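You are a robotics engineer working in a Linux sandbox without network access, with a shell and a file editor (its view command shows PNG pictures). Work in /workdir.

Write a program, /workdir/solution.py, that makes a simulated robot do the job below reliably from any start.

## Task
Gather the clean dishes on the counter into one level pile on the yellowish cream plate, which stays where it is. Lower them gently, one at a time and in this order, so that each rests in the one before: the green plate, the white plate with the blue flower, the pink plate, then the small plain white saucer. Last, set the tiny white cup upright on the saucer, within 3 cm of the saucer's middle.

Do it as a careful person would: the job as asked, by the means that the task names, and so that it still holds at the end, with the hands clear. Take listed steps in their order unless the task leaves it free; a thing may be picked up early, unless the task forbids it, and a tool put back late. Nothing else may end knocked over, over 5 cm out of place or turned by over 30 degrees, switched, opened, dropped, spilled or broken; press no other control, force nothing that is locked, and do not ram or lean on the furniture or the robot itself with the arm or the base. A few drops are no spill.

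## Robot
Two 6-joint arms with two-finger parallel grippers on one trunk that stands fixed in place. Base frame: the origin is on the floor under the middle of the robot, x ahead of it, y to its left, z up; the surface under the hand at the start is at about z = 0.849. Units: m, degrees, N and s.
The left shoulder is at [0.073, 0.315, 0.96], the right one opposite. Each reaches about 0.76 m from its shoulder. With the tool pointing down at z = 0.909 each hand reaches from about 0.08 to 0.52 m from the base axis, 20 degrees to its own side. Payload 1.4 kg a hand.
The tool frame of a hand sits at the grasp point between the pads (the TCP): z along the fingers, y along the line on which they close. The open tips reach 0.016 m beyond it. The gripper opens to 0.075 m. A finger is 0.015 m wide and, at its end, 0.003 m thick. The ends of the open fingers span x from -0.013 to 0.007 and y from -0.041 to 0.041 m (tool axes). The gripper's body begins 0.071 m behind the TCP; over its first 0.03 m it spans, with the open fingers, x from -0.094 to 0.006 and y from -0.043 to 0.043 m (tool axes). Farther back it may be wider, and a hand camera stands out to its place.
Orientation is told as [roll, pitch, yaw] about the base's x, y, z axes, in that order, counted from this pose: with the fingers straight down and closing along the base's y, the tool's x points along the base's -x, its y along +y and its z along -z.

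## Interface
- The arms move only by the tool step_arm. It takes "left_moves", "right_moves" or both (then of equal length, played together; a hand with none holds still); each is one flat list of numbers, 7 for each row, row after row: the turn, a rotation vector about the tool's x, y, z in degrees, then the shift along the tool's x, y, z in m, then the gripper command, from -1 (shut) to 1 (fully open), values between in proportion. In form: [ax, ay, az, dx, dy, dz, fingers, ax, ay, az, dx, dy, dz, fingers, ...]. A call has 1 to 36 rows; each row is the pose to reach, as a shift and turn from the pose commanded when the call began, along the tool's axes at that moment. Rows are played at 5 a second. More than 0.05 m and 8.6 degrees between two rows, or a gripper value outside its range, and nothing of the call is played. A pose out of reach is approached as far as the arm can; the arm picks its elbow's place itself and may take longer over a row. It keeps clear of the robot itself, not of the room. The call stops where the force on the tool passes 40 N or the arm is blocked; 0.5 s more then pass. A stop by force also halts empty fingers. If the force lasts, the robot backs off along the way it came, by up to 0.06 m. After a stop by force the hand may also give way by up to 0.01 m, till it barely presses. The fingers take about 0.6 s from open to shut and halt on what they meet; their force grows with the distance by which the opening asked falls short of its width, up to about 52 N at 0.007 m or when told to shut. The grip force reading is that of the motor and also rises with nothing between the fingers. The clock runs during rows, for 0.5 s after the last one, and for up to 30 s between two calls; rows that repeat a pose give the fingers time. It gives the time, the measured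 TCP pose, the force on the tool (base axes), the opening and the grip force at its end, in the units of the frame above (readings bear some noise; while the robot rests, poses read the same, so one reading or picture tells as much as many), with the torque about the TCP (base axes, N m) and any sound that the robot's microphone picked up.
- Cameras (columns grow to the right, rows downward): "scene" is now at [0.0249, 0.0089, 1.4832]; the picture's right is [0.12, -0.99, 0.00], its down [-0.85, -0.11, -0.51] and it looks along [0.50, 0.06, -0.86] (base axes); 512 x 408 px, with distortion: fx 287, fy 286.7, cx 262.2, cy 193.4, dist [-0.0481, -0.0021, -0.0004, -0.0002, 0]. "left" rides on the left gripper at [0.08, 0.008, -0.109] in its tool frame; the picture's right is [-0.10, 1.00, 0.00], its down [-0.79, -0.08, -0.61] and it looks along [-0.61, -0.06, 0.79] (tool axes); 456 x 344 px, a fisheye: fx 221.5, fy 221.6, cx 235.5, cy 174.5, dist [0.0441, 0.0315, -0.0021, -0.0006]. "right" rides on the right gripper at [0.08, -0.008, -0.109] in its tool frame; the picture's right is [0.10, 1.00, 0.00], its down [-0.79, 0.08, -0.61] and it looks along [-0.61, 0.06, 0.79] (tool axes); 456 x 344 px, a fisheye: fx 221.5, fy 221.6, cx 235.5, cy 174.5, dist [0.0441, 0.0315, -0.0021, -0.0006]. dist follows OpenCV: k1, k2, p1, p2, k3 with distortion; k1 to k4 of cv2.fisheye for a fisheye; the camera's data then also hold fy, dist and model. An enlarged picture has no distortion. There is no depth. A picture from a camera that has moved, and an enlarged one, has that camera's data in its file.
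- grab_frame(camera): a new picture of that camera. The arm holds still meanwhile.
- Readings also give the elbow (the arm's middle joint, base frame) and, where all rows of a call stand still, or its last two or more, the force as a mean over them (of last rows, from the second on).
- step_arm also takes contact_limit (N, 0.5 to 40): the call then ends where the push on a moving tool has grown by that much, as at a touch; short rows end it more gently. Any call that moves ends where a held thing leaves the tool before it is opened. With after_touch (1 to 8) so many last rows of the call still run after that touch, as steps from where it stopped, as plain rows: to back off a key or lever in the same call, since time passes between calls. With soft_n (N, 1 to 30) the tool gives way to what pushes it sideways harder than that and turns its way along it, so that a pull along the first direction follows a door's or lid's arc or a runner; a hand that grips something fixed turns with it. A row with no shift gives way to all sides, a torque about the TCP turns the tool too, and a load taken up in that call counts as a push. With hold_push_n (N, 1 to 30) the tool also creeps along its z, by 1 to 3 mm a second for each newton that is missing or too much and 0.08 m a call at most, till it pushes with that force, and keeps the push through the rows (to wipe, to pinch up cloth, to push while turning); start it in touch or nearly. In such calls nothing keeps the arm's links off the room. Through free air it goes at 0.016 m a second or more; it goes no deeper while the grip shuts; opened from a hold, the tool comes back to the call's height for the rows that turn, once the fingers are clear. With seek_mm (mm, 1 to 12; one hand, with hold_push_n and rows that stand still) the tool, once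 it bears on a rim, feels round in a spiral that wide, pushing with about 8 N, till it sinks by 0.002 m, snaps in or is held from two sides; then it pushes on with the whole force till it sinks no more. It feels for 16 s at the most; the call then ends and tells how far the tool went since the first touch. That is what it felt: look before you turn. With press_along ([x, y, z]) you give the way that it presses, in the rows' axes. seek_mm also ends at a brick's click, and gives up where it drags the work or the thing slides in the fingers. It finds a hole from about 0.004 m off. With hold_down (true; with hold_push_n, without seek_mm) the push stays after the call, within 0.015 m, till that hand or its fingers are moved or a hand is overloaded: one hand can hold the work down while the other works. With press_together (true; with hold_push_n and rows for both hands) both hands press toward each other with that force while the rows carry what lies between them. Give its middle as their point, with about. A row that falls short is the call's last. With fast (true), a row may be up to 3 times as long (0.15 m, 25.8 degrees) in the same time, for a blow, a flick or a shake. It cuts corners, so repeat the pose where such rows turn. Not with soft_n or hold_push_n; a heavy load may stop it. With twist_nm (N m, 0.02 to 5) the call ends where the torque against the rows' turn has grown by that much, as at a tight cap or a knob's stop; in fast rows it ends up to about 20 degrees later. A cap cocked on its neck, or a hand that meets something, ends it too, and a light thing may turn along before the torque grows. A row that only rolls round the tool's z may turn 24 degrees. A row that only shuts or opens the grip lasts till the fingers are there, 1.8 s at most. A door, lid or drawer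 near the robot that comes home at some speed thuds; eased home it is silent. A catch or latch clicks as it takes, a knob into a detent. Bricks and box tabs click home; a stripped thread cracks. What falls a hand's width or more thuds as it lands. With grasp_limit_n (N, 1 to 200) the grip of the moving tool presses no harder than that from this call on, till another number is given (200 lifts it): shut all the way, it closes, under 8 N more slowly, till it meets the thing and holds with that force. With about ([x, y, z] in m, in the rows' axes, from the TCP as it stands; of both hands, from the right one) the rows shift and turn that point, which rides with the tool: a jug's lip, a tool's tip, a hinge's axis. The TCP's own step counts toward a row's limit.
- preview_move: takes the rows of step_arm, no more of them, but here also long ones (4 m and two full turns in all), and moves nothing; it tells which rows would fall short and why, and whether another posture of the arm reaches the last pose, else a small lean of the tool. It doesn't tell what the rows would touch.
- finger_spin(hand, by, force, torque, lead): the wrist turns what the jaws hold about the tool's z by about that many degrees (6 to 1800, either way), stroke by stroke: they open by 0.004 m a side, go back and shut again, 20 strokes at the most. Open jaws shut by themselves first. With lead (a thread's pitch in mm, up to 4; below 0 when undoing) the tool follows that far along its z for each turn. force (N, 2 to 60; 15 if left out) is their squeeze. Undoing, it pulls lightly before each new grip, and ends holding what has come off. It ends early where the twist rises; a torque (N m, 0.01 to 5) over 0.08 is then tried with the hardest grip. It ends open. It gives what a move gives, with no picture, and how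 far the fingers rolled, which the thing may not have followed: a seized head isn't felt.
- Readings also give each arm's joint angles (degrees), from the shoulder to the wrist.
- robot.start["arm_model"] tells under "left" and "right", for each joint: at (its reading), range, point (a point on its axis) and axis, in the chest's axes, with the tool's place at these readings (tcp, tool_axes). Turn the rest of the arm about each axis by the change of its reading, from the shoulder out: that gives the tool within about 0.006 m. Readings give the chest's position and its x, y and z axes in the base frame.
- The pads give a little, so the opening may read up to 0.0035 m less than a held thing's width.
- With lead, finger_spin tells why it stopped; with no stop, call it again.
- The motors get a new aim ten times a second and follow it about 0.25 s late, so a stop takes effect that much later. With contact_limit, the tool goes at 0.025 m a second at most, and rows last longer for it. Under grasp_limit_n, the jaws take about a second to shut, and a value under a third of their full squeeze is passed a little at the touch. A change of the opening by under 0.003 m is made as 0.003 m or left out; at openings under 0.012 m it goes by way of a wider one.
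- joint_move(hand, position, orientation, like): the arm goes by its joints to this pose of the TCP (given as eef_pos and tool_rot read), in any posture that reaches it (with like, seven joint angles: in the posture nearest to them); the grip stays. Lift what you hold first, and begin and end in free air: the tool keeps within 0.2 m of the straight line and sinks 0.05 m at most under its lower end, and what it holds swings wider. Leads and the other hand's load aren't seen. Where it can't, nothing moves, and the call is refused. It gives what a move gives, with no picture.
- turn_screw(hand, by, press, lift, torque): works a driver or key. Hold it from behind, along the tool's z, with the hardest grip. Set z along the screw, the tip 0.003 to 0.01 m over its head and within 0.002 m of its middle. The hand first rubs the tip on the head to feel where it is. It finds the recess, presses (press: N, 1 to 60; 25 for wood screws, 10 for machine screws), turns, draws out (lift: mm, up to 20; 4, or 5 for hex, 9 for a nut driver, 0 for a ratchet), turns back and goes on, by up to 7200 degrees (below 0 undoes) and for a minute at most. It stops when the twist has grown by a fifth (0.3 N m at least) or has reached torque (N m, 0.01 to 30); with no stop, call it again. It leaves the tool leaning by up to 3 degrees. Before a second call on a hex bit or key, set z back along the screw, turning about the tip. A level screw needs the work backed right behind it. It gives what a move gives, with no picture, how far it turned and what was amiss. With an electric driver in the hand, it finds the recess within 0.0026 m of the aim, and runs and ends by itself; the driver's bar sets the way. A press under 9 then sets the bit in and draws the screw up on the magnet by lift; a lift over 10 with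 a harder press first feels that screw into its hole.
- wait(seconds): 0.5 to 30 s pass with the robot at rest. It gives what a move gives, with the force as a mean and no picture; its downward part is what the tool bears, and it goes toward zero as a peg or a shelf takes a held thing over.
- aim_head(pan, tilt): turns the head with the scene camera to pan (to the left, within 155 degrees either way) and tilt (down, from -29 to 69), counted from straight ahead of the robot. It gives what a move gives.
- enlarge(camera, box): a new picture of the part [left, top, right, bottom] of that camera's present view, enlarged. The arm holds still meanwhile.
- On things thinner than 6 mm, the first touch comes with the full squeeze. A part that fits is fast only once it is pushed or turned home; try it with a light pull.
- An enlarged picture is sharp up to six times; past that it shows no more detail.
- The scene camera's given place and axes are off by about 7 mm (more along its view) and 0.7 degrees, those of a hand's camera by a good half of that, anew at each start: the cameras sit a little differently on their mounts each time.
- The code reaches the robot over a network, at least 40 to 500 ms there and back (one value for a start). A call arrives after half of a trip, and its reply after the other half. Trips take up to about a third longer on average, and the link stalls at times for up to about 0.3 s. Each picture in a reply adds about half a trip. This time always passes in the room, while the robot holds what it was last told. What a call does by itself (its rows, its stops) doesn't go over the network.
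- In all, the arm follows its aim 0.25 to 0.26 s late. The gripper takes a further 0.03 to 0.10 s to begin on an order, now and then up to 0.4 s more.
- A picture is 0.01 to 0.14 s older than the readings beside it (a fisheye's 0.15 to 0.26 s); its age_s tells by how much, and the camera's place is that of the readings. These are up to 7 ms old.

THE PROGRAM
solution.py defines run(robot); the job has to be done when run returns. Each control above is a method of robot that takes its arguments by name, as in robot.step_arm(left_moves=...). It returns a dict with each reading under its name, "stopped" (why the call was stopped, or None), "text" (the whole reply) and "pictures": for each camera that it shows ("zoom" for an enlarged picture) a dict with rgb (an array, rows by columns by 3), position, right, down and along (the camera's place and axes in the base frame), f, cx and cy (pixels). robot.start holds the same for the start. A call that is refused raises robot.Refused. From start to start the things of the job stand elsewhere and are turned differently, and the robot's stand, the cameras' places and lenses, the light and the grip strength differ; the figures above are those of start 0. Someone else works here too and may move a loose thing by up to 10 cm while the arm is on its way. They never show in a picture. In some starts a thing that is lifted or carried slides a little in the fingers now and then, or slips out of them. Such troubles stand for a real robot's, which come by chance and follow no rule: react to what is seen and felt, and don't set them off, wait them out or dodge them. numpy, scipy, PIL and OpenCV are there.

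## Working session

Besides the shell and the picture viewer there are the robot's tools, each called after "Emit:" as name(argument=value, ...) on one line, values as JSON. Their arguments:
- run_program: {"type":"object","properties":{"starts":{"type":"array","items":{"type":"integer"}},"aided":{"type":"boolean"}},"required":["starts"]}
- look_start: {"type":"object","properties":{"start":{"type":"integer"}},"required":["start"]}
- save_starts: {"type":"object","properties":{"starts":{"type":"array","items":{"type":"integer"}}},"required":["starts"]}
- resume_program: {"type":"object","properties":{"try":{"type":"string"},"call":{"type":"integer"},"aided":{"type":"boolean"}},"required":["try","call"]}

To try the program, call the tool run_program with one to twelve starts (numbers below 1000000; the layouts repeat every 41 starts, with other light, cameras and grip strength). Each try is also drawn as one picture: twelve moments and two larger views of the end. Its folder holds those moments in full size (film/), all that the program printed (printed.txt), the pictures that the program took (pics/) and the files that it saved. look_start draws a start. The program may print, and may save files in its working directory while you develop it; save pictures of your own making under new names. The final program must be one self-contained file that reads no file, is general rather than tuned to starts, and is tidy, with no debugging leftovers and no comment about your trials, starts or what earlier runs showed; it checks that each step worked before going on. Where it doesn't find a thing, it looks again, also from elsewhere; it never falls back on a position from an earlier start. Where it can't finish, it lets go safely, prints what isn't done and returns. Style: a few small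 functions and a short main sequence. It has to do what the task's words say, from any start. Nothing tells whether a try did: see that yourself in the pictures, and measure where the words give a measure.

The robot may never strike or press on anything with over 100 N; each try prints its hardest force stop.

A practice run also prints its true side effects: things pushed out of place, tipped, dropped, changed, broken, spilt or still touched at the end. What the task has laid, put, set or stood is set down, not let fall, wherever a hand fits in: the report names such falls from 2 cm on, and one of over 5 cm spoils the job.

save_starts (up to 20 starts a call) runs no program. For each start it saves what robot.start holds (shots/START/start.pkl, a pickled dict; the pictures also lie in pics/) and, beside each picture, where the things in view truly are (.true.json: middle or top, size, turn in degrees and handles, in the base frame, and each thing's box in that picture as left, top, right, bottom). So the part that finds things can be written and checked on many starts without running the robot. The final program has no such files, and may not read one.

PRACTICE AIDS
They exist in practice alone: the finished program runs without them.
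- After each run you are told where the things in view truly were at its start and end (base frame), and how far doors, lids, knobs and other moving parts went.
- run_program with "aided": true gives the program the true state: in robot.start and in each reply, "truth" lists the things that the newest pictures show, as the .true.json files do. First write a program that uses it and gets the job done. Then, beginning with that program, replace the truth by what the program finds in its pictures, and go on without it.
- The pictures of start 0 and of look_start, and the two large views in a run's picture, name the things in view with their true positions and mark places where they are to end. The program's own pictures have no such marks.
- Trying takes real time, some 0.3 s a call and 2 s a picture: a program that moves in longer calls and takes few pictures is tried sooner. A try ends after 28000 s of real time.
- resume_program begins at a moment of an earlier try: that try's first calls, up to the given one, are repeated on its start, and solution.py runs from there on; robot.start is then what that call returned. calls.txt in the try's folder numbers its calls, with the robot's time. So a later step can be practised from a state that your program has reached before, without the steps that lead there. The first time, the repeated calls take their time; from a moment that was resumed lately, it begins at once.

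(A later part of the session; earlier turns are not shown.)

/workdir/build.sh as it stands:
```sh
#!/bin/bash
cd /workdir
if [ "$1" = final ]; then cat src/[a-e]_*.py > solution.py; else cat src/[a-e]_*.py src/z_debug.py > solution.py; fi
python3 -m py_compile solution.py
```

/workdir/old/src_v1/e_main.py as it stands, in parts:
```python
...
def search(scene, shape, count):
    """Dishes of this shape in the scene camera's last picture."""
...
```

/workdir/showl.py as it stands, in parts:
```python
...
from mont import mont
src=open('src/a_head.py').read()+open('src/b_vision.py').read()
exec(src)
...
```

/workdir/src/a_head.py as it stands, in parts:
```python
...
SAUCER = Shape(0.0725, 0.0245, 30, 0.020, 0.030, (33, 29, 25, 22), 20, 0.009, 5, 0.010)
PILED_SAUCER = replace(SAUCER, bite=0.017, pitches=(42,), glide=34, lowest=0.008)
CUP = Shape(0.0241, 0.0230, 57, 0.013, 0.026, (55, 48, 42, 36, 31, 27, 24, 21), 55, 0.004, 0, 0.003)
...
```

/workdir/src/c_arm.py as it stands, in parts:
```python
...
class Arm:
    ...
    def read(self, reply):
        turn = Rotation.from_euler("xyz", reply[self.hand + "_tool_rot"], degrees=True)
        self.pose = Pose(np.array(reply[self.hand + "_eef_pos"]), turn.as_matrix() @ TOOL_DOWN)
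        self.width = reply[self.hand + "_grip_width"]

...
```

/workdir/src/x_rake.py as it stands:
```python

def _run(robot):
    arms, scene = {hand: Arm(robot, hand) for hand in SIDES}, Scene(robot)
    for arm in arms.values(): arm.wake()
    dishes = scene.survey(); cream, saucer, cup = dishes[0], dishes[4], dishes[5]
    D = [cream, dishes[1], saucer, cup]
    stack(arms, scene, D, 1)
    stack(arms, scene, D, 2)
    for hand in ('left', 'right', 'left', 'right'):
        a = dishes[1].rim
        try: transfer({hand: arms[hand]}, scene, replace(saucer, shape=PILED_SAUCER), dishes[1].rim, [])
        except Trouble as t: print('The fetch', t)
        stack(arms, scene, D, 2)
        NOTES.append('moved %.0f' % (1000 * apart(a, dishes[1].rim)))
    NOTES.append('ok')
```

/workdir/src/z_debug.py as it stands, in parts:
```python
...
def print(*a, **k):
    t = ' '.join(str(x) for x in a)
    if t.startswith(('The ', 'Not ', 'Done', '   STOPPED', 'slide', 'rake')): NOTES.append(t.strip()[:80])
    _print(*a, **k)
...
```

Emit:
run_program(starts=[8,43,51,60,58,68], aided=true)

```text
start 8: the program ran to its end; ended at 313 s after 341 calls; force stops 0; side effects: none; picture: runs/016_start8/film.png
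truly, at the start (base frame, m): melamine plate middle [0.524, 0.39, 0.861], turned 110.0 degrees; melamine plate middle [0.448, 0.137, 0.861], turned -94.0 degrees; melamine plate middle [0.51, -0.1, 0.861], turned 0.0 degrees; melamine plate middle [0.561, -0.317, 0.861], turned -178.0 degrees; lime saucer middle [0.758, 0.168, 0.861], turned -23.0 degrees; custard cup middle [0.8, -0.06, 0.861], turned 2.0 degrees; hot water pot switch middle [0.655, -0.542, 0.879], turned to -10.0 degrees (shut -10.0, open 10.0); hot water pot middle [0.73, -0.56, 0.974], turned -90.0 degrees
truly, at the end (base frame, m): melamine plate middle [0.446, 0.138, 0.866], turned 80.0 degrees; melamine plate middle [0.449, 0.138, 0.861], turned -94.0 degrees; melamine plate middle [0.51, -0.1, 0.861], turned 0.0 degrees; melamine plate middle [0.561, -0.317, 0.861], turned -178.0 degrees; lime saucer middle [0.441, 0.14, 0.871], turned -47.0 degrees; custard cup middle [0.692, 0.001, 0.861], turned -1.0 degrees; water jug middle [0.511, -0.764, 0.934], turned 140.0 degrees; hot water pot switch middle [0.655, -0.542, 0.879], turned to -10.0 degrees (shut -10.0, open 10.0)
truly, parts that move: hot water pot switch turns from -10 (shut) to 10 (open) degrees: -10 at the start, -10 to -10 on the way, -10 at the end
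                                                                                                                                                                                                                                                                                                                                                                                                                                                                                                                                                                                                                                                                                                                                                                                                                                                                                                                                                                                                                                                                                                                                                                                                                                                                                                                                                                                                                                                                                                                                                                                                                                                                                                                                                                                                                                                                                                                                                                                                                                                                                                                                                                                                                                                                                                                                                
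SUMMARY rake   [call 96, t 79] || moved 4 || The fetch the fingers did not get hold of it || moved 28 || The fetch the pile is not where it was || slide saucer  [call 259, t 231] || moved 21 || slide saucer  [call 323, t 293] || moved 9 || ok

start 43: the program ran to its end; ended at 319 s after 337 calls; force stops 0; side effects: none; picture: runs/016_start43/film.png
truly, at the start (base frame, m): melamine plate middle [0.458, 0.503, 0.861], turned 29.0 degrees; melamine plate middle [0.489, 0.208, 0.861], turned -5.0 degrees; melamine plate middle [0.484, -0.05, 0.861], turned 18.0 degrees; melamine plate middle [0.529, -0.296, 0.861], turned 177.0 degrees; lime saucer middle [0.694, 0.43, 0.861], turned -1.0 degrees; custard cup middle [0.792, 0.035, 0.861], turned -67.0 degrees; hot water pot switch middle [0.655, -0.492, 0.879], turned to -10.0 degrees (shut -10.0, open 10.0); hot water pot middle [0.73, -0.51, 0.974], turned -90.0 degrees; water jug middle [0.511, -0.714, 0.934], turned 140.0 degrees
truly, at the end (base frame, m): melamine plate middle [0.498, 0.203, 0.866], turned -4.0 degrees; melamine plate middle [0.5, 0.204, 0.861], turned -5.0 degrees; melamine plate middle [0.484, -0.05, 0.861], turned 18.0 degrees; melamine plate middle [0.529, -0.296, 0.861], turned 177.0 degrees; lime saucer middle [0.502, 0.206, 0.87], turned -49.0 degrees; custard cup middle [0.711, 0.07, 0.861], turned -68.0 degrees; water jug middle [0.511, -0.714, 0.934], turned 140.0 degrees; hot water pot switch middle [0.655, -0.492, 0.879], turned to -10.0 degrees (shut -10.0, open 10.0); mango piece middle [0.494, -0.884, 0.865], turned -90.0 degrees
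truly, parts that move: hot water pot switch turns from -10 (shut) to 10 (open) degrees: -10 at the start, -10 to -10 on the way, -10 at the end; hot water pot lid turns from 0 (shut) to 80 (open) degrees: -0 at the start, -0 to -0 on the way, -0 at the end; hot water pump plate slides from 0 (shut) to 22 (open) mm: -0 at the start, -0 to -0 on the way, -0 at the end; narrow cupboard door turns from 0 (shut) to 105 (open) degrees: 0 at the start, 0 to 0 on the way, 0 at the end
                                                                                                                                                                                                                                                                                                                                                                                                                                                                                                                                                                                                                                                                                                                                                                                                                                                                                                                                                                                                                                                                                                                                                                                                                                                                                                                                                                                                                                                                                                                                                                                                                                                                                                                                                                                                                                                                                                                                                                                             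                                                                                                                                                                                                                                                                                                                                                                                                                                       
SUMMARY rake   [call 96, t 85] || The fetch the pile is not where it was || slide saucer  [call 186, t 175] || moved 12 || moved 3 || moved 2 || moved 0 || ok

start 51: the program ran to its end; ended at 266 s after 217 calls; force stops 0; side effects: none; picture: runs/016_start51/film.png
truly, at the start (base frame, m): melamine plate middle [0.408, 0.581, 0.861], turned -50.0 degrees; melamine plate middle [0.449, 0.284, 0.861], turned -172.0 degrees; melamine plate middle [0.513, -0.006, 0.861], turned -6.0 degrees; melamine plate middle [0.43, -0.257, 0.861], turned -179.0 degrees; lime saucer middle [0.692, 0.441, 0.861], turned 48.0 degrees; custard cup middle [0.786, 0.15, 0.861], turned 101.0 degrees; water jug middle [0.461, -0.664, 0.934], turned 140.0 degrees; hot water pot middle [0.68, -0.46, 0.974], turned -90.0 degrees
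truly, at the end (base frame, m): melamine plate middle [0.446, 0.285, 0.866], turned -103.0 degrees; melamine plate middle [0.449, 0.284, 0.861], turned -172.0 degrees; melamine plate middle [0.513, -0.006, 0.861], turned -6.0 degrees; melamine plate middle [0.43, -0.257, 0.861], turned -179.0 degrees; lime saucer middle [0.449, 0.285, 0.871], turned -25.0 degrees; custard cup middle [0.786, 0.15, 0.861], turned 101.0 degrees; water jug middle [0.461, -0.664, 0.934], turned 140.0 degrees; mango piece middle [0.444, -0.834, 0.865], turned -90.0 degrees; hot water pot switch middle [0.605, -0.442, 0.879], turned to -10.0 degrees (shut -10.0, open 10.0); mango piece middle [0.476, -0.834, 0.865], turned -76.0 degrees; mango dish middle [0.46, -0.85, 0.862], turned -90.0 degrees; mango piece middle [0.444, -0.866, 0.865], turned -83.0 degrees; mango piece middle [0.476, -0.866, 0.865], turned -69.0 degrees; hot water pot middle [0.68, -0.46, 0.974], turned -90.0 degrees
truly, parts that move: hot water pot switch turns from -10 (shut) to 10 (open) degrees: -10 at the start, -10 to -10 on the way, -10 at the end
                                                                                                                                                                                                                                                                                                                                                                                                                                                                                                                                                                                                                                                                                                                                                                                                                                                                                                                                                                                                                                                                                                                                                                                                                                                                                                                        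                                                                                                                                                                                                                                                                                                                                                                                                                                                                                                                                                                                                                                                                                                                                                                                                                                                                                                                                                                                                                                                                                                                                                    
SUMMARY moved 0 || The fetch no hand reaches it || moved 1 || moved 0 || The fetch no hand reaches it || moved 0 || ok

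start 60: the program ran to its end; ended at 365 s after 332 calls; force stops 0; side effects: none; picture: runs/016_start60/film.png
truly, at the start (base frame, m): melamine plate middle [0.431, 0.412, 0.861], turned 111.0 degrees; melamine plate middle [0.414, 0.166, 0.861], turned -5.0 degrees; melamine plate middle [0.421, -0.093, 0.861], turned 0.0 degrees; melamine plate middle [0.512, -0.338, 0.861], turned 173.0 degrees; lime saucer middle [0.697, 0.331, 0.861], turned 89.0 degrees; custard cup middle [0.797, 0.095, 0.861], turned 80.0 degrees; hot water pot switch middle [0.605, -0.542, 0.879], turned to -10.0 degrees (shut -10.0, open 10.0); hot water pot middle [0.68, -0.56, 0.974], turned -90.0 degrees
truly, at the end (base frame, m): melamine plate middle [0.413, 0.165, 0.866], turned 72.0 degrees; melamine plate middle [0.415, 0.166, 0.861], turned -5.0 degrees; melamine plate middle [0.421, -0.093, 0.861], turned 0.0 degrees; melamine plate middle [0.512, -0.338, 0.861], turned 173.0 degrees; lime saucer middle [0.415, 0.168, 0.871], turned 5.0 degrees; custard cup middle [0.729, 0.114, 0.861], turned 96.0 degrees; water jug middle [0.461, -0.764, 0.934], turned 140.0 degrees; hot water pot switch middle [0.605, -0.542, 0.879], turned to -10.0 degrees (shut -10.0, open 10.0)
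truly, parts that move: hot water pot switch turns from -10 (shut) to 10 (open) degrees: -10 at the start, -10 to -10 on the way, -10 at the end; hot water pot lid turns from 0 (shut) to 80 (open) degrees: -0 at the start, -0 to -0 on the way, -0 at the end; hot water pump plate slides from 0 (shut) to 22 (open) mm: -0 at the start, -0 to -0 on the way, -0 at the end; narrow cupboard door turns from 0 (shut) to 105 (open) degrees: 0 at the start, 0 to 0 on the way, 0 at the end
                                                                                                                                                                                                                                                                                                                                                                                                                                                                                                                                                                                                                                                                                                                                                                                                                                                                                                                                                                                                                                                                                                                                                                                                                                                                                                                                                                                                                                                                                                                                                                                                                                                                                                                                                                                                                                                                                                                                                                                             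                                                                                                                                                                                                                                                                                                                                                                                                                                        
SUMMARY rake   [call 94, t 96] || The fetch the pile is not where it was || slide saucer  [call 181, t 198] || moved 5 || moved 3 || moved 2 || moved 2 || ok

start 58: the program ran to its end; ended at 380 s after 322 calls; force stops 0; side effects: none; picture: runs/016_start58/film.png
truly, at the start (base frame, m): melamine plate middle [0.617, 0.413, 0.861], turned -17.0 degrees; melamine plate middle [0.458, 0.094, 0.861], turned -95.0 degrees; melamine plate middle [0.527, -0.139, 0.861], turned -93.0 degrees; melamine plate middle [0.45, -0.434, 0.861], turned 10.0 degrees; lime saucer middle [0.736, 0.162, 0.861], turned -75.0 degrees; custard cup middle [0.793, -0.047, 0.861], turned -156.0 degrees; hot water pot switch middle [0.655, -0.592, 0.879], turned to -10.0 degrees (shut -10.0, open 10.0)
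truly, at the end (base frame, m): melamine plate middle [0.458, 0.092, 0.866], turned -57.0 degrees; melamine plate middle [0.46, 0.093, 0.861], turned -95.0 degrees; melamine plate middle [0.527, -0.139, 0.861], turned -93.0 degrees; melamine plate middle [0.45, -0.434, 0.861], turned 10.0 degrees; lime saucer middle [0.461, 0.097, 0.87], turned -67.0 degrees; custard cup middle [0.683, 0.005, 0.861], turned -138.0 degrees; water jug middle [0.511, -0.814, 0.934], turned 140.0 degrees; hot water pot switch middle [0.655, -0.592, 0.879], turned to -10.0 degrees (shut -10.0, open 10.0)
truly, parts that move: hot water pot switch turns from -10 (shut) to 10 (open) degrees: -10 at the start, -10 to -10 on the way, -10 at the end
                                                                                                                                                                                                                                                                                                                                                                                                                                                                                                                                                                                                                                                                                                                                                                                                                                                                                                                                                                                                                                                                                                                                                                                                                                                                                                                                                                                                                                                                                                                                                                                                                                                                                                                              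                                                                                                                                                                                                                                                                                                                                                                                                                                                                                                                                                                                                                                                    
SUMMARY rake   [call 94, t 105] || The fetch the fingers did not get hold of it || moved 35 || The fetch the pile is not where it was || slide saucer  [call 213, t 249] || moved 32 || moved 3 || moved 3 || ok

start 68: the program ran to its end; ended at 361 s after 317 calls; force stops 0; side effects: none; picture: runs/016_start68/film.png
truly, at the start (base frame, m): melamine plate middle [0.562, 0.446, 0.861], turned 163.0 degrees; melamine plate middle [0.491, 0.145, 0.861], turned -103.0 degrees; melamine plate middle [0.456, -0.111, 0.861], turned 4.0 degrees; melamine plate middle [0.473, -0.445, 0.861], turned 175.0 degrees; lime saucer middle [0.713, 0.169, 0.861], turned -170.0 degrees; custard cup middle [0.799, -0.053, 0.861], turned 9.0 degrees; hot water pot switch middle [0.655, -0.592, 0.879], turned to -10.0 degrees (shut -10.0, open 10.0)
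truly, at the end (base frame, m): melamine plate middle [0.489, 0.144, 0.866], turned 117.0 degrees; melamine plate middle [0.491, 0.145, 0.861], turned -103.0 degrees; melamine plate middle [0.456, -0.111, 0.861], turned 4.0 degrees; melamine plate middle [0.473, -0.445, 0.861], turned 175.0 degrees; lime saucer middle [0.492, 0.148, 0.87], turned 163.0 degrees; custard cup middle [0.684, 0.002, 0.861], turned -6.0 degrees; water jug middle [0.511, -0.814, 0.934], turned 140.0 degrees; hot water pot switch middle [0.655, -0.592, 0.879], turned to -10.0 degrees (shut -10.0, open 10.0)
truly, parts that move: hot water pot switch turns from -10 (shut) to 10 (open) degrees: -10 at the start, -10 to -10 on the way, -10 at the end
                                                                                                                                                                                                                                                                                                                                                                                                                                                                                                                                                                                                                                                                                                                                                                                                                                                                                                                                                                                                                                                                                                                                                                                                                                                                                                                                                                                                                                                                                                                                                                                                                                                                                                                              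                                                                                                                                                                                                                                                                                                                                                                                                                                                                                                                                                                                                                                                                                                                                                                                   
SUMMARY rake   [call 94, t 102] || moved 4 || moved 2 || moved 3 || moved 0 || ok
```

```bash
cd /workdir; cat > t_repick.py <<'E'
import sys,re,glob
for f in sorted(glob.glob('runs/%s*/printed.txt'%sys.argv[1])):
    L=open(f).read().split('\n')
    for i,l in enumerate(L):
        if 'pitch=42' in l or 'pitch=45' in l or 'pitch=38' in l:
            errs=[];T=[]
            for m in L[i+2:i+17]:
                g=re.search(r'err \[(.*?)\] pitch (\S+).*F \[(.*)\]',m)
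                if g:
                    e=[float(x) for x in g[1].split()]; errs.append('%+.0f/%+.0f'%((e[0]**2+e[1]**2)**.5*(1 if e[0]>0 else -1),e[2])); F=g[3].split()[-1]
                if 'T: lim' in m: T.append(m.split('T: ')[1]); 
                if 'peek' in m: T[-1]=str(m.split()[0])+' '+T[-1]
                if 'fingers 0' in m: w=m.split()[3]
                if m.startswith(('carry','back')): break
            sh=lambda t:' '.join(t.replace('lim','').replace('mel','').split('|')[:2])
            print(f[9:-12],l.split("'")[1][0],re.search(r'side=(\S+?)\)',l)[1],' '.join(errs[2:]),F,w,'|',sh(T[0]),'>',sh(T[-2]))
E
python3 t_repick.py 016
```

```text
start43 l 1 -0/-1 -5/-5 -3/-2 +3/+4 +3/+5 -0. 0.0023 |  489 207 871 t1    488 210 866 t1  > #51  506 200 872 t3    505 203 867 t3 
start43 r -1 +3/+3 -1/-1 +1/+1 +1/+1 +1/+2 1. 0.0023 |  498 203 871 t1    498 205 866 t1  > #66  498 203 871 t1    498 205 866 t1 
start43 l 1 -1/-2 -4/-4 -0/-0 +1/+0 -0/+1 1. 0.0023 |  504 207 870 t1    496 203 866 t1  > #80  509 207 871 t1    501 203 866 t1 
start43 r 1 +0/+1 +2/+1 -0/+2 +1/-1 +1/+1 0. 0.0023 |  499 204 871 t1    498 204 866 t1  > #94  499 204 871 t1    498 204 866 t1 
start51 l 1 -3/-4 -2/-1 -1/-0 +0/+1 +3/+2 1. 0.0035 |  450 284 871 t1    448 286 866 t1  > #44  452 283 871 t1    450 286 866 t1 
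start51 l -1 -2/-1 -1/-2 -0/-0 +1/+1 +2/+2 1. 0.0029 |  450 286 871 t1    447 286 866 t1  > #61  454 285 871 t1    451 284 866 t1 
start58 l 1 -0/+0 -4/-6 -2/-2 +2/+2 +4/+6 1. 0.0000 |  458 94 871 t1    456 93 866 t1  > #51  488 79 878 t8    487 78 873 t8 
start58 r 1 -3/-4 -0/+1 -0/-1 -1/-0 +0/+2 2. 0.0028 |  488 79 878 t8    487 77 873 t8  > #59  488 79 878 t8    487 78 873 t8 
start58 l 1 -4/-6 -1/+0 +1/+0 -1/-0 -1/+1 -0. 0.0036 |  461 92 871 t1    458 92 866 t1  > #74  461 92 871 t1    458 92 866 t1 
start58 r -1 +2/+2 -2/-1 +1/+1 +1/+1 +1/+2 3. 0.0024 |  458 90 871 t1    458 95 866 t1  > #88  459 90 870 t1    459 95 866 t1 
start60 l 1 -2/-2 -2/-3 -1/-0 +1/+2 +2/+2 0. 0.0032 |  411 171 871 t1    410 169 866 t1  > #50  421 166 871 t2    420 164 866 t2 
start60 r -1 +2/+3 -2/-2 +1/-1 +3/+2 +2/+1 1. 0.0034 |  414 169 871 t0    415 166 866 t0  > #65  415 170 871 t0    416 167 866 t0 
start60 l -1 +1/-1 -2/+0 -3/-2 +1/-1 +1/+1 0. 0.0024 |  419 167 871 t1    414 164 866 t1  > #79  420 167 871 t1    415 164 866 t1 
start60 r 1 +4/+3 +1/-1 +1/+1 +0/+2 +3/+3 2. 0.0034 |  413 163 871 t1    413 166 866 t1  > #93  415 164 871 t1    415 168 866 t1 
start68 l 1 -4/-6 -2/-1 +1/+0 +1/-0 -1/-1 1. 0.0031 |  490 141 871 t1    489 142 866 t1  > #51  490 141 871 t1    489 142 866 t1 
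start68 r -1 -1/+3 -1/+1 -2/-1 +2/+2 -0/+1 1. 0.0027 |  492 142 871 t1    488 145 866 t1  > #65  492 143 871 t1    489 146 866 t1 
start68 l 1 -5/-5 +0/+0 -0/-0 -1/+1 +2/+0 0. 0.0027 |  488 149 871 t1    488 145 866 t1  > #79  489 149 871 t1    489 144 866 t1 
start68 r 1 +2/+1 -2/-3 +2/+2 -2/-1 -0/+1 1. 0.0027 |  489 144 871 t1    489 144 866 t1  > #93  489 144 871 t1    490 145 866 t1 
start8 l 1 -2/-3 -2/-2 +0/-0 -1/+1 +2/+1 -2. 0.0034 |  445 137 871 t2    442 136 867 t2  > #51  453 135 871 t2    451 133 867 t2 
start8 r -1 +2/+0 -2/-2 +1/+2 +2/+6 +8/+10 3. 0.0000 |  441 133 871 t1    446 136 866 t1  > #65  456 153 875 t6    462 158 871 t6 
start8 l 1 -1/-1 -5/-6 -1/+1 +0/+1 +1/+2 0. 0.0025 |  456 153 875 t6    462 158 871 t6  > #73  458 148 874 t5    464 152 870 t5 
start8 r 1 +2/+2 -3/-3 +1/+1 -1/+0 +2/+3 -0. 0.0029 |  455 141 871 t2    449 143 866 t2  > #88  456 141 871 t2    449 143 866 t2 
```

```bash
cd /workdir && python3 - <<'E'
def sub(f,a,b):
    s=open(f).read(); assert s.count(a)==1,(f,a,s.count(a)); open(f,'w').write(s.replace(a,b))
sub('src/a_head.py','bite=0.017, pitches=(42,), glide=34, lowest=0.008)','bite=0.014, pitches=(42,), glide=42)')
E
cat src/[a-e]_*.py src/z_debug.py src/x_rake.py > solution.py && python3 -m py_compile solution.py
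```

```text
(no output)
```

Emit:
run_program(starts=[8,43,60,58,71], aided=true)

```text
start 8: the program ran to its end; ended at 288 s after 322 calls; force stops 0; side effects: none; picture: runs/017_start8/film.png
truly, at the start (base frame, m): melamine plate middle [0.524, 0.39, 0.861], turned 110.0 degrees; melamine plate middle [0.448, 0.137, 0.861], turned -94.0 degrees; melamine plate middle [0.51, -0.1, 0.861], turned 0.0 degrees; melamine plate middle [0.561, -0.317, 0.861], turned -178.0 degrees; lime saucer middle [0.758, 0.168, 0.861], turned -23.0 degrees; custard cup middle [0.8, -0.06, 0.861], turned 2.0 degrees; hot water pot switch middle [0.655, -0.542, 0.879], turned to -10.0 degrees (shut -10.0, open 10.0); hot water pot middle [0.73, -0.56, 0.974], turned -90.0 degrees
truly, at the end (base frame, m): melamine plate middle [0.445, 0.137, 0.866], turned 70.0 degrees; melamine plate middle [0.448, 0.138, 0.861], turned -95.0 degrees; melamine plate middle [0.51, -0.1, 0.861], turned 0.0 degrees; melamine plate middle [0.561, -0.317, 0.861], turned -178.0 degrees; lime saucer middle [0.451, 0.142, 0.871], turned -79.0 degrees; custard cup middle [0.692, -0.002, 0.861], turned -2.0 degrees; water jug middle [0.511, -0.764, 0.934], turned 140.0 degrees; hot water pot switch middle [0.655, -0.542, 0.879], turned to -10.0 degrees (shut -10.0, open 10.0)
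truly, parts that move: hot water pot switch turns from -10 (shut) to 10 (open) degrees: -10 at the start, -10 to -10 on the way, -10 at the end
                                                                                                                                                                                                                                                                                                                                                                                                                                                                                                                                                                                                                                                                                                                                                                                                                                                                                                                                                                                                                                                                                                                                                                                                                                                                                                                                                                                                                                                                                                                                                                                                                                                                                                                                                                                                                                                                                                                                                                                                                                                                                                                                                                                                                                                                                                       
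SUMMARY rake   [call 95, t 78] || moved 3 || STOPPED stopped in row 4 (right hand): the held thing left the tool; the command || The fetch stopped in row 4 (right hand): the held thing left the tool; the comma || slide saucer  [call 217, t 192] || moved 6 || moved 0 || moved 4 || ok

start 43: the program ran to its end; ended at 288 s after 316 calls; force stops 0; side effects: none; picture: runs/017_start43/film.png
truly, at the start (base frame, m): melamine plate middle [0.458, 0.503, 0.861], turned 29.0 degrees; melamine plate middle [0.489, 0.208, 0.861], turned -5.0 degrees; melamine plate middle [0.484, -0.05, 0.861], turned 18.0 degrees; melamine plate middle [0.529, -0.296, 0.861], turned 177.0 degrees; lime saucer middle [0.694, 0.43, 0.861], turned -1.0 degrees; custard cup middle [0.792, 0.035, 0.861], turned -67.0 degrees; hot water pot switch middle [0.655, -0.492, 0.879], turned to -10.0 degrees (shut -10.0, open 10.0); hot water pot middle [0.73, -0.51, 0.974], turned -90.0 degrees; water jug middle [0.511, -0.714, 0.934], turned 140.0 degrees
truly, at the end (base frame, m): melamine plate middle [0.487, 0.208, 0.866], turned -5.0 degrees; melamine plate middle [0.489, 0.208, 0.861], turned -5.0 degrees; melamine plate middle [0.484, -0.05, 0.861], turned 18.0 degrees; melamine plate middle [0.529, -0.296, 0.861], turned 177.0 degrees; lime saucer middle [0.491, 0.208, 0.87], turned -22.0 degrees; custard cup middle [0.714, 0.073, 0.861], turned -86.0 degrees; water jug middle [0.511, -0.714, 0.934], turned 140.0 degrees; hot water pot switch middle [0.655, -0.492, 0.879], turned to -10.0 degrees (shut -10.0, open 10.0); mango piece middle [0.494, -0.884, 0.865], turned -90.0 degrees
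truly, parts that move: hot water pot switch turns from -10 (shut) to 10 (open) degrees: -10 at the start, -10 to -10 on the way, -10 at the end; hot water pot lid turns from 0 (shut) to 80 (open) degrees: -0 at the start, -0 to -0 on the way, -0 at the end; hot water pump plate slides from 0 (shut) to 22 (open) mm: -0 at the start, -0 to -0 on the way, -0 at the end; narrow cupboard door turns from 0 (shut) to 105 (open) degrees: 0 at the start, 0 to 0 on the way, 0 at the end
                                                                                                                                                                                                                                                                                                                                                                                                                                                                                                                                                                                                                                                                                                                                                                                                                                                                                                                                                                                                                                                                                                                                                                                                                                                                                                                                                                                                                                                                                                                                                                                                                                                                                                                                                                                                                                                                                                                                                                                             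                                                                                                                                                                                                                                                                                                                                                                                                                                                                                                                     
SUMMARY rake   [call 95, t 83] || moved 0 || moved 1 || moved 0 || moved 0 || ok

start 60: the program ran to its end; ended at 340 s after 317 calls; force stops 0; side effects: none; picture: runs/017_start60/film.png
truly, at the start (base frame, m): melamine plate middle [0.431, 0.412, 0.861], turned 111.0 degrees; melamine plate middle [0.414, 0.166, 0.861], turned -5.0 degrees; melamine plate middle [0.421, -0.093, 0.861], turned 0.0 degrees; melamine plate middle [0.512, -0.338, 0.861], turned 173.0 degrees; lime saucer middle [0.697, 0.331, 0.861], turned 89.0 degrees; custard cup middle [0.797, 0.095, 0.861], turned 80.0 degrees; hot water pot switch middle [0.605, -0.542, 0.879], turned to -10.0 degrees (shut -10.0, open 10.0); hot water pot middle [0.68, -0.56, 0.974], turned -90.0 degrees
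truly, at the end (base frame, m): melamine plate middle [0.414, 0.166, 0.866], turned 75.0 degrees; melamine plate middle [0.414, 0.166, 0.861], turned -5.0 degrees; melamine plate middle [0.421, -0.093, 0.861], turned 0.0 degrees; melamine plate middle [0.512, -0.338, 0.861], turned 173.0 degrees; lime saucer middle [0.418, 0.167, 0.871], turned 35.0 degrees; custard cup middle [0.728, 0.113, 0.861], turned 98.0 degrees; water jug middle [0.461, -0.764, 0.934], turned 140.0 degrees; hot water pot switch middle [0.605, -0.542, 0.879], turned to -10.0 degrees (shut -10.0, open 10.0)
truly, parts that move: hot water pot switch turns from -10 (shut) to 10 (open) degrees: -10 at the start, -10 to -10 on the way, -10 at the end; hot water pot lid turns from 0 (shut) to 80 (open) degrees: -0 at the start, -0 to -0 on the way, -0 at the end; hot water pump plate slides from 0 (shut) to 22 (open) mm: -0 at the start, -0 to -0 on the way, -0 at the end; narrow cupboard door turns from 0 (shut) to 105 (open) degrees: 0 at the start, 0 to 0 on the way, 0 at the end
                                                                                                                                                                                                                                                                                                                                                                                                                                                                                                                                                                                                                                                                                                                                                                                                                                                                                                                                                                                                                                                                                                                                                                                                                                                                                                                                                                               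                                                                                                                                                                                                                                                                                                                                                                                                                                                                                                                                                                                                                                                                                                                                                                                                                                                                                                                                                                                                                                                                                                                                   
SUMMARY rake   [call 95, t 97] || moved 3 || moved 1 || moved 0 || moved 0 || ok

start 58: the program ran to its end; ended at 365 s after 318 calls; force stops 0; side effects: none; picture: runs/017_start58/film.png
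truly, at the start (base frame, m): melamine plate middle [0.617, 0.413, 0.861], turned -17.0 degrees; melamine plate middle [0.458, 0.094, 0.861], turned -95.0 degrees; melamine plate middle [0.527, -0.139, 0.861], turned -93.0 degrees; melamine plate middle [0.45, -0.434, 0.861], turned 10.0 degrees; lime saucer middle [0.736, 0.162, 0.861], turned -75.0 degrees; custard cup middle [0.793, -0.047, 0.861], turned -156.0 degrees; hot water pot switch middle [0.655, -0.592, 0.879], turned to -10.0 degrees (shut -10.0, open 10.0)
truly, at the end (base frame, m): melamine plate middle [0.453, 0.092, 0.867], turned -45.0 degrees; melamine plate middle [0.458, 0.094, 0.861], turned -95.0 degrees; melamine plate middle [0.527, -0.139, 0.861], turned -93.0 degrees; melamine plate middle [0.45, -0.434, 0.861], turned 10.0 degrees; lime saucer middle [0.456, 0.091, 0.871], turned -98.0 degrees; custard cup middle [0.684, 0.006, 0.861], turned -136.0 degrees; water jug middle [0.511, -0.814, 0.934], turned 140.0 degrees; hot water pot switch middle [0.655, -0.592, 0.879], turned to -10.0 degrees (shut -10.0, open 10.0)
truly, parts that move: hot water pot switch turns from -10 (shut) to 10 (open) degrees: -10 at the start, -10 to -10 on the way, -10 at the end
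                                                                                                                                                                                                                                                                                                                                                                                                                                                                                                                                                                                                                                                                                                                                                                                                                                                                                                                                                                                                                                                                                                                                                                                                                                                                                                                                                                                                                                                                                                                                                                                                                                                                                                                                                                                                                                                                                                                                                                                                                                                                                                                                                                                                                                                                                                                                                                                                                                                                                                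                 
SUMMARY rake   [call 97, t 108] || moved 1 || moved 3 || moved 0 || moved 0 || ok

start 71: the program ran to its end; ended at 262 s after 287 calls; force stops 0; side effects: none; picture: runs/017_start71/film.png
truly, at the start (base frame, m): melamine plate middle [0.543, 0.371, 0.861], turned 87.0 degrees; melamine plate middle [0.515, 0.143, 0.861], turned -172.0 degrees; melamine plate middle [0.512, -0.109, 0.861], turned 2.0 degrees; melamine plate middle [0.521, -0.344, 0.861], turned 91.0 degrees; lime saucer middle [0.838, 0.251, 0.861], turned 158.0 degrees; custard cup middle [0.674, -0.003, 0.861], turned -158.0 degrees; hot water pot switch middle [0.705, -0.542, 0.879], turned to -10.0 degrees (shut -10.0, open 10.0)
truly, at the end (base frame, m): melamine plate middle [0.513, 0.141, 0.866], turned 78.0 degrees; melamine plate middle [0.515, 0.143, 0.861], turned -172.0 degrees; melamine plate middle [0.512, -0.109, 0.861], turned 2.0 degrees; melamine plate middle [0.521, -0.344, 0.861], turned 91.0 degrees; lime saucer middle [0.514, 0.144, 0.871], turned 134.0 degrees; custard cup middle [0.674, -0.003, 0.861], turned -158.0 degrees; water jug middle [0.561, -0.764, 0.934], turned 140.0 degrees
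truly, parts that move: hot water pot switch turns from -10 (shut) to 10 (open) degrees: -10 at the start, -10 to -10 on the way, -10 at the end; narrow cupboard door turns from 0 (shut) to 105 (open) degrees: 0 at the start, 0 to 0 on the way, 0 at the end
                                                                                                                                                                                                                                                                                                                                                                                                                                                                                                                                                                                                                                                                                                                                                                                                                                                                                                                                                                                                                                                                                                                                                                                                                                                                                                                                                                                                                                                                                                                                                                                                                                                                                                                                                                                                                                                                                                                                                                                                                                                                                                                                                                                                                              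                                                                                                                                                                                                                                                                                                              
SUMMARY moved 2 || moved 0 || moved 3 || moved 4 || ok
```

```bash
cd /workdir; cp -r src old/src_v4; grep -v '^\s*$' runs/017_start8/printed.txt | grep -B8 -A22 'STOPPED' | cut -c1-260 | head -40; grep -h -B7 -A8 'left the tool' runs/010*/printed.txt | cut -c1-220 | head -30; ./build.sh
```

```text
      right at [396.8  67.6 879.7] err [-0.4 -0.5 -1. ] pitch 49.8 w 0.0300 F [-3. -1.  0.]
      right at [402.6  73.3 875. ] err [0.5 0.3 2.3] pitch 49.0 w 0.0300 F [-2. -2.  1.]
      right at [408.1  78.7 870.7] err [2.1 1.9 4.4] pitch 48.4 w 0.0300 F [-4. -2.  1.]
   #65 peek before fingers T: lim 446 137 871 t1 | mel 445 139 866 t1 | mel 448 137 861 t0
      fingers 0.000 -> 0.0027 at [414.6  85.  880. ] [call 203]
   #66 peek after fingers T: lim 455 144 877 t9 | mel 445 139 866 t1 | mel 448 137 861 t0
carry   [call 204, t 180]
      right at [408.3  78.7 902. ] err [ -6.3  -6.3 -12.8] pitch 49.2 w 0.0027 F [ 1.  1. -4.]
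   STOPPED stopped in row 4 (right hand): the held thing left the tool; the commanded pose is now the measured one [call 207]
back_off   [call 207, t 185]
The fetch stopped in row 4 (right hand): the held thing left the tool; the commanded pose is now the measured one
stack   [call 211, t 192]
   #67 find r24 S at [690.1  -1.6 876.4] n [0.6 0.1] d [ 0. -0. -0.] seen 0.91 x1 dt 0.010  T: cus 692 -2 861 t0
shortfall saucer green plate  [call 213, t 192]
   #68 find r72 S at [436.5 131.6 882.6] n [ 0.4 -0.4] d [-8.7 -3.9 -0.3] seen 0.94 x1 dt 0.010  T: lim 435 131 871 t1 | mel 446 140 866 t1 | mel 448 138 861 t0
   #69 find r97 S at [449.1 140.8 875.6] n [ 0.9 -0.1] d [ 4.2  4.3 -0.6] seen 0.86 x1 dt 0.022  T: lim 435 131 871 t1 | mel 446 140 866 t1 | mel 448 138 861 t0
    SHIFT [12.6  9.2 -0. ]
slide saucer  [call 217, t 192]
   #70 find r72 H at [433.  124.4 883.6] n [0.2 2.1] d [-3.4 -7.3  0.9] seen 0.85 x1  T: lim 435 131 871 t1 | mel 446 140 866 t1 | mel 448 138 861 t0
      left at [426.2 128.  886.9] err [0.4 0.2 0.5] pitch 59.7 w 0.0000 F [-0.  0.  2.]
   #71 find r24 S at [690.2  -1.6 876.3] n [0.6 0.1] d [ 0.1  0.  -0.1] seen 0.91 x1 dt 0.011  T: cus 692 -2 861 t0
shortfall saucer green plate  [call 230, t 210]
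   #72 find r72 S at [448.4 134.8 882.8] n [ 0.4 -0.4] d [12.   3.2  0.2] seen 0.94 x1 dt 0.011  T: lim 447 134 871 t1 | mel 446 140 866 t1 | mel 448 138 861 t0
   #73 find r97 S at [449.1 140.9 874.6] n [ 0.1 -0.4] d [ 0.  0. -1.] seen 0.86 x1 dt 0.024  T: lim 447 134 871 t1 | mel 446 140 866 t1 | mel 448 138 861 t0
    SHIFT [ 0.7  6.1 -0. ]
plan saucer  [call 234, t 210]
    ('left', Pinch(way=-20, pitch=42, side=-1), Pinch(way=-50, pitch=30, side=-1))
pick saucer  [call 235, t 210]
      left at [322.2 181.  955.6] err [ 1.5 -0.2  5.8] pitch 42.3 w 0.0300 F [ 1.  0. -0.]
   #74 find r72 H at [445.3 127.6 896.9] n [-1.2  2. ] d [-3.1 -7.2 14. ] seen 1.00 x1  T: lim 447 134 871 t1 | mel 446 140 866 t1 | mel 448 138 861 t0
      left at [345.6 165.8 930.6] err [-0.4  1.1 -1.4] pitch 40.5 w 0.0300 F [-0.  2.  2.]
--
      fingers 0.040 -> 0.0395 at [418.9  53.4 899.8] [call 312]
   #98 peek after fingers T: lim 451 142 871 t1 | mel 445 137 866 t1 | mel 448 138 861 t0
stack   [call 316, t 288]
   #99 find r24 S at [689.7  -1.6 876.8] n [0.7 0.1] d [-0.3 -0.   0.3] seen 0.93 x1 dt 0.011  T: cus 692 -2 861 t0
shortfall saucer green plate  [call 318, t 288]
   #100 find r72 S at [452.3 142.3 882.8] n [0.7 0.5] d [2.2 0.8 0.2] seen 0.93 x1 dt 0.010  T: lim 451 142 871 t1 | mel 445 137 866 t1 | mel 448 138 861 t0
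   #101 find r97 S at [446.6 137.2 875.9] n [ 0.3 -0.3] d [-2.4 -3.6  0.9] seen 0.90 x5 dt 0.024  T: lim 451 142 871 t1 | mel 445 137 866 t1 | mel 448 138 861 t0
    SHIFT [-5.8 -5.1 -0. ]
      left at [ 377.  -229.6  893.1] err [-0.1 -1.2 -0.2] pitch 25.7 w 0.0295
      left at [ 403.  -264.8  889.5] err [ 0.7 -0.6  0.5] pitch 25.7 w 0.0295
   #52 peek before fingers T: mel 460 -330 861 t0
      fingers 0.000 -> 0.0025 at [ 401.3 -263.9  886.1] [call 149]
   #53 peek after fingers T: mel 461 -332 862 t1
carry   [call 150, t 163]
      left at [ 401.5 -262.2  941.3] err [ 0.2  1.7 -4.4] pitch 27.5 w 0.0025
   STOPPED stopped in row 10 (left hand): the held thing left the tool; the commanded pose is now the measured one [call 153]
   TEXT ['stopped in row 10 (left hand): the held thing left the tool; the commanded pose is now the measured one']
back_off   [call 153, t 171]
   #54 peek before fingers T: mel 438 -177 861 t0
      fingers 0.020 -> 0.0201 at [388.6 -86.4 960. ] [call 155]
   #55 peek after fingers T: mel 438 -177 861 t0
The pink plate: stopped in row 10 (left hand): the held thing left the tool; the commanded pose is now the measured one
   #56 find r72 S at [691.6 341.6 874.6] n [0.4 0.2] d [ 0.2  0.1 -0.2] seen 1.00 x1 dt 0.032  T: lim 689 339 861 t0
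   #57 find r24 S at [769.2  94.3 874.5] n [0.5 0. ] d [-0.4 -0.   0.4] seen 0.88 x1 dt 0.010  T: cus 766 91 861 t0
shortfall pink plate white plate  [call 163, t 181]
   #58 find r97 S NONE near [ 465. -327.  872.] best 0.18 x25 dt 0.282  T: 
   #59 find r97 S at [ 442.3 -173.8  870.4] n [-0.7  0.1] d [ 1.3  0.2 -1.1] seen 0.89 x1 dt 0.003  T: mel 438 -177 861 t0
   #60 find r97 S at [423.5 149.  881.5] n [ 1.4 -0.3] d [ 0.1  0.  -0.1] seen 0.94 x1 dt 0.010  T: mel 419 146 871 t2 | mel 421 145 866 t1 | mel 423 145 861 t0
    SHIFT [-18.8 322.8   0. ]
plan pink plate  [call 168, t 181]
--
   #112 find r72 S at [421.3 142.3 893.1] n [2. 1.] d [-0.1 -0.   0.1] seen 0.98 x1 dt 0.018  T: lim 417 139 882 t2 | mel 418 142 877 t2 | mel 419 146 871 t1 | mel 421 145 866 t0 | mel 423 145 861 t0
    SHIFT [-439.4   66.3    0. ]
plan cup  [call 309, t 323]
The cup: no hand reaches it
Not piled: cup (the cup does not rest in the saucer).

                                                                                                                                                                                                                            
```

Emit:
run_program(starts=[24,25,26,28,29,31,32,33,34,35,36,38], aided=true)

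```text
start 24: the program ran to its end; ended at 344 s after 282 calls; force stops 0; side effects: none; picture: runs/018_start24/film.png
truly, at the start (base frame, m): melamine plate middle [0.497, 0.509, 0.861], turned -162.0 degrees; melamine plate middle [0.476, 0.15, 0.861], turned -78.0 degrees; melamine plate middle [0.485, -0.089, 0.861], turned 178.0 degrees; melamine plate middle [0.425, -0.415, 0.861], turned 101.0 degrees; lime saucer middle [0.763, 0.319, 0.861], turned 44.0 degrees; custard cup middle [0.691, 0.019, 0.861], turned 176.0 degrees; hot water pot switch middle [0.605, -0.542, 0.879], turned to -10.0 degrees (shut -10.0, open 10.0)
truly, at the end (base frame, m): melamine plate middle [0.475, 0.147, 0.866], turned 164.0 degrees; melamine plate middle [0.477, 0.15, 0.861], turned -78.0 degrees; melamine plate middle [0.476, 0.149, 0.872], turned 177.0 degrees; melamine plate middle [0.477, 0.147, 0.877], turned 114.0 degrees; lime saucer middle [0.48, 0.15, 0.882], turned 21.0 degrees; custard cup middle [0.481, 0.151, 0.885], turned 168.0 degrees; water jug middle [0.461, -0.764, 0.934], turned 140.0 degrees; hot water pot switch middle [0.605, -0.542, 0.879], turned to -10.0 degrees (shut -10.0, open 10.0)
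truly, parts that move: hot water pot switch turns from -10 (shut) to 10 (open) degrees: -10 at the start, -10 to -10 on the way, -10 at the end; hot water pot lid turns from 0 (shut) to 80 (open) degrees: -0 at the start, -0 to -0 on the way, -0 at the end
                                                                                                                                                                                                                                                                                                                                                                                                                                                                                                                                                                                                                                                                                                                                                                                                                                                                                                                                                                                                                                                                                                                                                                                                                                                                                                                                                                                                                                                                                                                                                                                                                                                                                                                                                                                                                                                                                                                                                                                                                                                                                                                                                                                                                              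                                                                                                                                                                                                                                                                                                
SUMMARY Done: the dishes are piled and the cup stands on the saucer.

start 25: the program ran to its end; ended at 273 s after 284 calls; force stops 0; side effects: none; picture: runs/018_start25/film.png
truly, at the start (base frame, m): melamine plate middle [0.421, 0.421, 0.861], turned -51.0 degrees; melamine plate middle [0.419, 0.161, 0.861], turned 178.0 degrees; melamine plate middle [0.381, -0.074, 0.861], turned -3.0 degrees; melamine plate middle [0.495, -0.33, 0.861], turned -82.0 degrees; lime saucer middle [0.682, 0.38, 0.861], turned -20.0 degrees; custard cup middle [0.608, 0.178, 0.861], turned -170.0 degrees; hot water pot switch middle [0.605, -0.542, 0.879], turned to -10.0 degrees (shut -10.0, open 10.0)
truly, at the end (base frame, m): melamine plate middle [0.416, 0.163, 0.866], turned -92.0 degrees; melamine plate middle [0.419, 0.161, 0.861], turned 178.0 degrees; melamine plate middle [0.419, 0.162, 0.872], turned -12.0 degrees; melamine plate middle [0.417, 0.161, 0.877], turned -76.0 degrees; lime saucer middle [0.416, 0.161, 0.882], turned -85.0 degrees; custard cup middle [0.416, 0.159, 0.885], turned -158.0 degrees; water jug middle [0.461, -0.764, 0.934], turned 140.0 degrees; hot water pot switch middle [0.605, -0.542, 0.879], turned to -10.0 degrees (shut -10.0, open 10.0)
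truly, parts that move: hot water pot switch turns from -10 (shut) to 10 (open) degrees: -10 at the start, -10 to -10 on the way, -10 at the end; narrow cupboard door turns from 0 (shut) to 105 (open) degrees: 0 at the start, 0 to 0 on the way, 0 at the end; hot water pot lid turns from 0 (shut) to 80 (open) degrees: -0 at the start, -0 to -0 on the way, -0 at the end
                                                                                                                                                                                                                                                                                                                                                                                                                                                                                                                                                                                                                                                                                                                                                                                                                                                                                                                                                                                                                                                                                                                                                                                                                                                                                                                                                                                                                                                                                                                                                                                                                                                                                                                                                                                                                                                                                                                                                                                                                                                                                                             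                                                                                                                                                                                                                                                                                                                                                                                                                 
SUMMARY Done: the dishes are piled and the cup stands on the saucer.

start 26: the program ran to its end; ended at 218 s after 282 calls; force stops 0; side effects: none; picture: runs/018_start26/film.png
truly, at the start (base frame, m): melamine plate middle [0.458, 0.392, 0.861], turned -24.0 degrees; melamine plate middle [0.548, 0.12, 0.861], turned -178.0 degrees; melamine plate middle [0.554, -0.129, 0.861], turned -74.0 degrees; melamine plate middle [0.456, -0.394, 0.861], turned -103.0 degrees; lime saucer middle [0.712, 0.352, 0.861], turned 19.0 degrees; custard cup middle [0.748, 0.114, 0.861], turned 83.0 degrees; hot water pot switch middle [0.655, -0.542, 0.879], turned to -10.0 degrees (shut -10.0, open 10.0)
truly, at the end (base frame, m): melamine plate middle [0.548, 0.121, 0.866], turned -32.0 degrees; melamine plate middle [0.548, 0.12, 0.861], turned -178.0 degrees; melamine plate middle [0.552, 0.118, 0.871], turned -51.0 degrees; melamine plate middle [0.55, 0.12, 0.877], turned -105.0 degrees; lime saucer middle [0.554, 0.122, 0.882], turned -15.0 degrees; custard cup middle [0.556, 0.12, 0.886], turned 111.0 degrees; water jug middle [0.511, -0.764, 0.934], turned 140.0 degrees; hot water pot switch middle [0.655, -0.542, 0.879], turned to -10.0 degrees (shut -10.0, open 10.0)
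truly, parts that move: hot water pot switch turns from -10 (shut) to 10 (open) degrees: -10 at the start, -10 to -10 on the way, -10 at the end; narrow cupboard door turns from 0 (shut) to 105 (open) degrees: 0 at the start, 0 to 0 on the way, 0 at the end
                                                                                                                                                                                                                                                                                                                                                                                                                                                                                                                                                                                                                                                                                                                                                                                                                                                                                                                                                                                                                                                                                                                                                                                                                                                                                                                                                                                                                                                                                                                                                                                                                                                                                                                                                                                                                                                                                                                                                                                                                                                                                                                                                                                                                              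                                                                                                                                                                                                                                                                                                
SUMMARY Done: the dishes are piled and the cup stands on the saucer.

start 28: the program ran to its end; ended at 255 s after 296 calls; force stops 0; side effects: none; picture: runs/018_start28/film.png
truly, at the start (base frame, m): melamine plate middle [0.477, 0.373, 0.861], turned 12.0 degrees; melamine plate middle [0.404, 0.043, 0.861], turned -170.0 degrees; melamine plate middle [0.41, -0.193, 0.861], turned 87.0 degrees; melamine plate middle [0.433, -0.43, 0.861], turned -90.0 degrees; lime saucer middle [0.725, 0.175, 0.861], turned 63.0 degrees; custard cup middle [0.655, -0.122, 0.861], turned -112.0 degrees; drainer cover middle [0.589, 0.828, 1.071], turned to -0.0 degrees (shut 0.0, open 112.0)
truly, at the end (base frame, m): melamine plate middle [0.402, 0.045, 0.866], turned -28.0 degrees; melamine plate middle [0.404, 0.043, 0.861], turned -170.0 degrees; melamine plate middle [0.4, 0.045, 0.871], turned 147.0 degrees; melamine plate middle [0.402, 0.046, 0.876], turned -81.0 degrees; lime saucer middle [0.406, 0.046, 0.881], turned 30.0 degrees; custard cup middle [0.407, 0.046, 0.885], turned -96.0 degrees; hot water pot switch middle [0.605, -0.642, 0.879], turned to -10.0 degrees (shut -10.0, open 10.0); water jug middle [0.461, -0.864, 0.934], turned 140.0 degrees; drainer cover middle [0.589, 0.828, 1.071], turned to -0.0 degrees (shut 0.0, open 112.0); hot water pot middle [0.68, -0.66, 0.974], turned -90.0 degrees
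truly, parts that move: drainer cover turns from 0 (shut) to 112 (open) degrees: -0 at the start, -0 to -0 on the way, -0 at the end; hot water pot switch turns from -10 (shut) to 10 (open) degrees: -10 at the start, -10 to -10 on the way, -10 at the end; pot cupboard left door turns from 0 (shut) to 105 (open) degrees: 0 at the start, 0 to 0 on the way, 0 at the end
                                                                                                                                                                                                                                                                                                                                                                                                                                                                                                                                                                                                                                                                                                                                                                                                                                                                                                                                                                                                                                                                                                                                                                                                                                                                                                                                                                                                                                                                                                                                                                                                                                                                                                                                                                                                                                                                                                                                                                                                                                                                                                              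                                                                                                                                                                                                                                                                                                                                                                          
SUMMARY The green plate: it is too far off || Done: the dishes are piled and the cup stands on the saucer.

start 29: the program ran to its end; ended at 287 s after 315 calls; force stops 0; side effects: none; picture: runs/018_start29/film.png
truly, at the start (base frame, m): melamine plate middle [0.459, 0.301, 0.861], turned -111.0 degrees; melamine plate middle [0.46, -0.05, 0.861], turned 0.0 degrees; melamine plate middle [0.478, -0.293, 0.861], turned 155.0 degrees; melamine plate middle [0.405, -0.567, 0.861], turned -70.0 degrees; lime saucer middle [0.725, 0.098, 0.861], turned -129.0 degrees; custard cup middle [0.76, -0.2, 0.861], turned 26.0 degrees; drainer cover middle [0.589, 0.728, 1.071], turned to -0.0 degrees (shut 0.0, open 112.0); covered dish drainer middle [0.688, 0.728, 0.99], turned 0.0 degrees; blue dish cloth middle [0.639, 0.718, 1.112], its own corners [[0.509, 0.578, 1.038], [0.795, 0.578, 1.127], [0.795, 0.855, 1.125], [0.51, 0.854, 1.042]], 86% lying open
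truly, at the end (base frame, m): melamine plate middle [0.461, -0.05, 0.866], turned -133.0 degrees; melamine plate middle [0.461, -0.05, 0.861], turned 0.0 degrees; melamine plate middle [0.462, -0.05, 0.871], turned 155.0 degrees; melamine plate middle [0.46, -0.048, 0.876], turned -23.0 degrees; lime saucer middle [0.464, -0.049, 0.881], turned -148.0 degrees; custard cup middle [0.466, -0.047, 0.885], turned 41.0 degrees; drainer cover middle [0.589, 0.728, 1.071], turned to -0.0 degrees (shut 0.0, open 112.0); hot water pot switch middle [0.605, -0.742, 0.879], turned to -10.0 degrees (shut -10.0, open 10.0); blue dish cloth middle [0.639, 0.718, 1.112], its own corners [[0.509, 0.578, 1.038], [0.795, 0.578, 1.127], [0.795, 0.855, 1.125], [0.51, 0.854, 1.042]], 86% lying open
truly, parts that move: drainer cover turns from 0 (shut) to 112 (open) degrees: -0 at the start, -0 to -0 on the way, -0 at the end; hot water pot switch turns from -10 (shut) to 10 (open) degrees: -10 at the start, -10 to -10 on the way, -10 at the end
                                                                                                                                                                                                                                                                                                                                                                                                                                                                                                                                                                                                                                                                                                                                                                                                                                                                                                                                                                                                                                                                                                                                                                                                                                                                                                                                                                                                       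                                                                                                                                                                                                                                                                                                                                                                                                                                                                                                                                                                                                                                                                                                                                                                                                                                                                                                                                                                                                                                      
SUMMARY slide pink plate  [call 179, t 152] || The saucer: a dish is not where it was || Done: the dishes are piled and the cup stands on the saucer.

start 31: the program ran to its end; ended at 224 s after 279 calls; force stops 0; side effects: none; picture: runs/018_start31/film.png
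truly, at the start (base frame, m): melamine plate middle [0.395, 0.496, 0.861], turned -97.0 degrees; melamine plate middle [0.392, 0.151, 0.861], turned 76.0 degrees; melamine plate middle [0.46, -0.1, 0.861], turned 0.0 degrees; melamine plate middle [0.469, -0.315, 0.861], turned 94.0 degrees; lime saucer middle [0.655, 0.378, 0.861], turned 9.0 degrees; custard cup middle [0.742, 0.166, 0.861], turned 5.0 degrees; hot water pot switch middle [0.605, -0.542, 0.879], turned to -10.0 degrees (shut -10.0, open 10.0)
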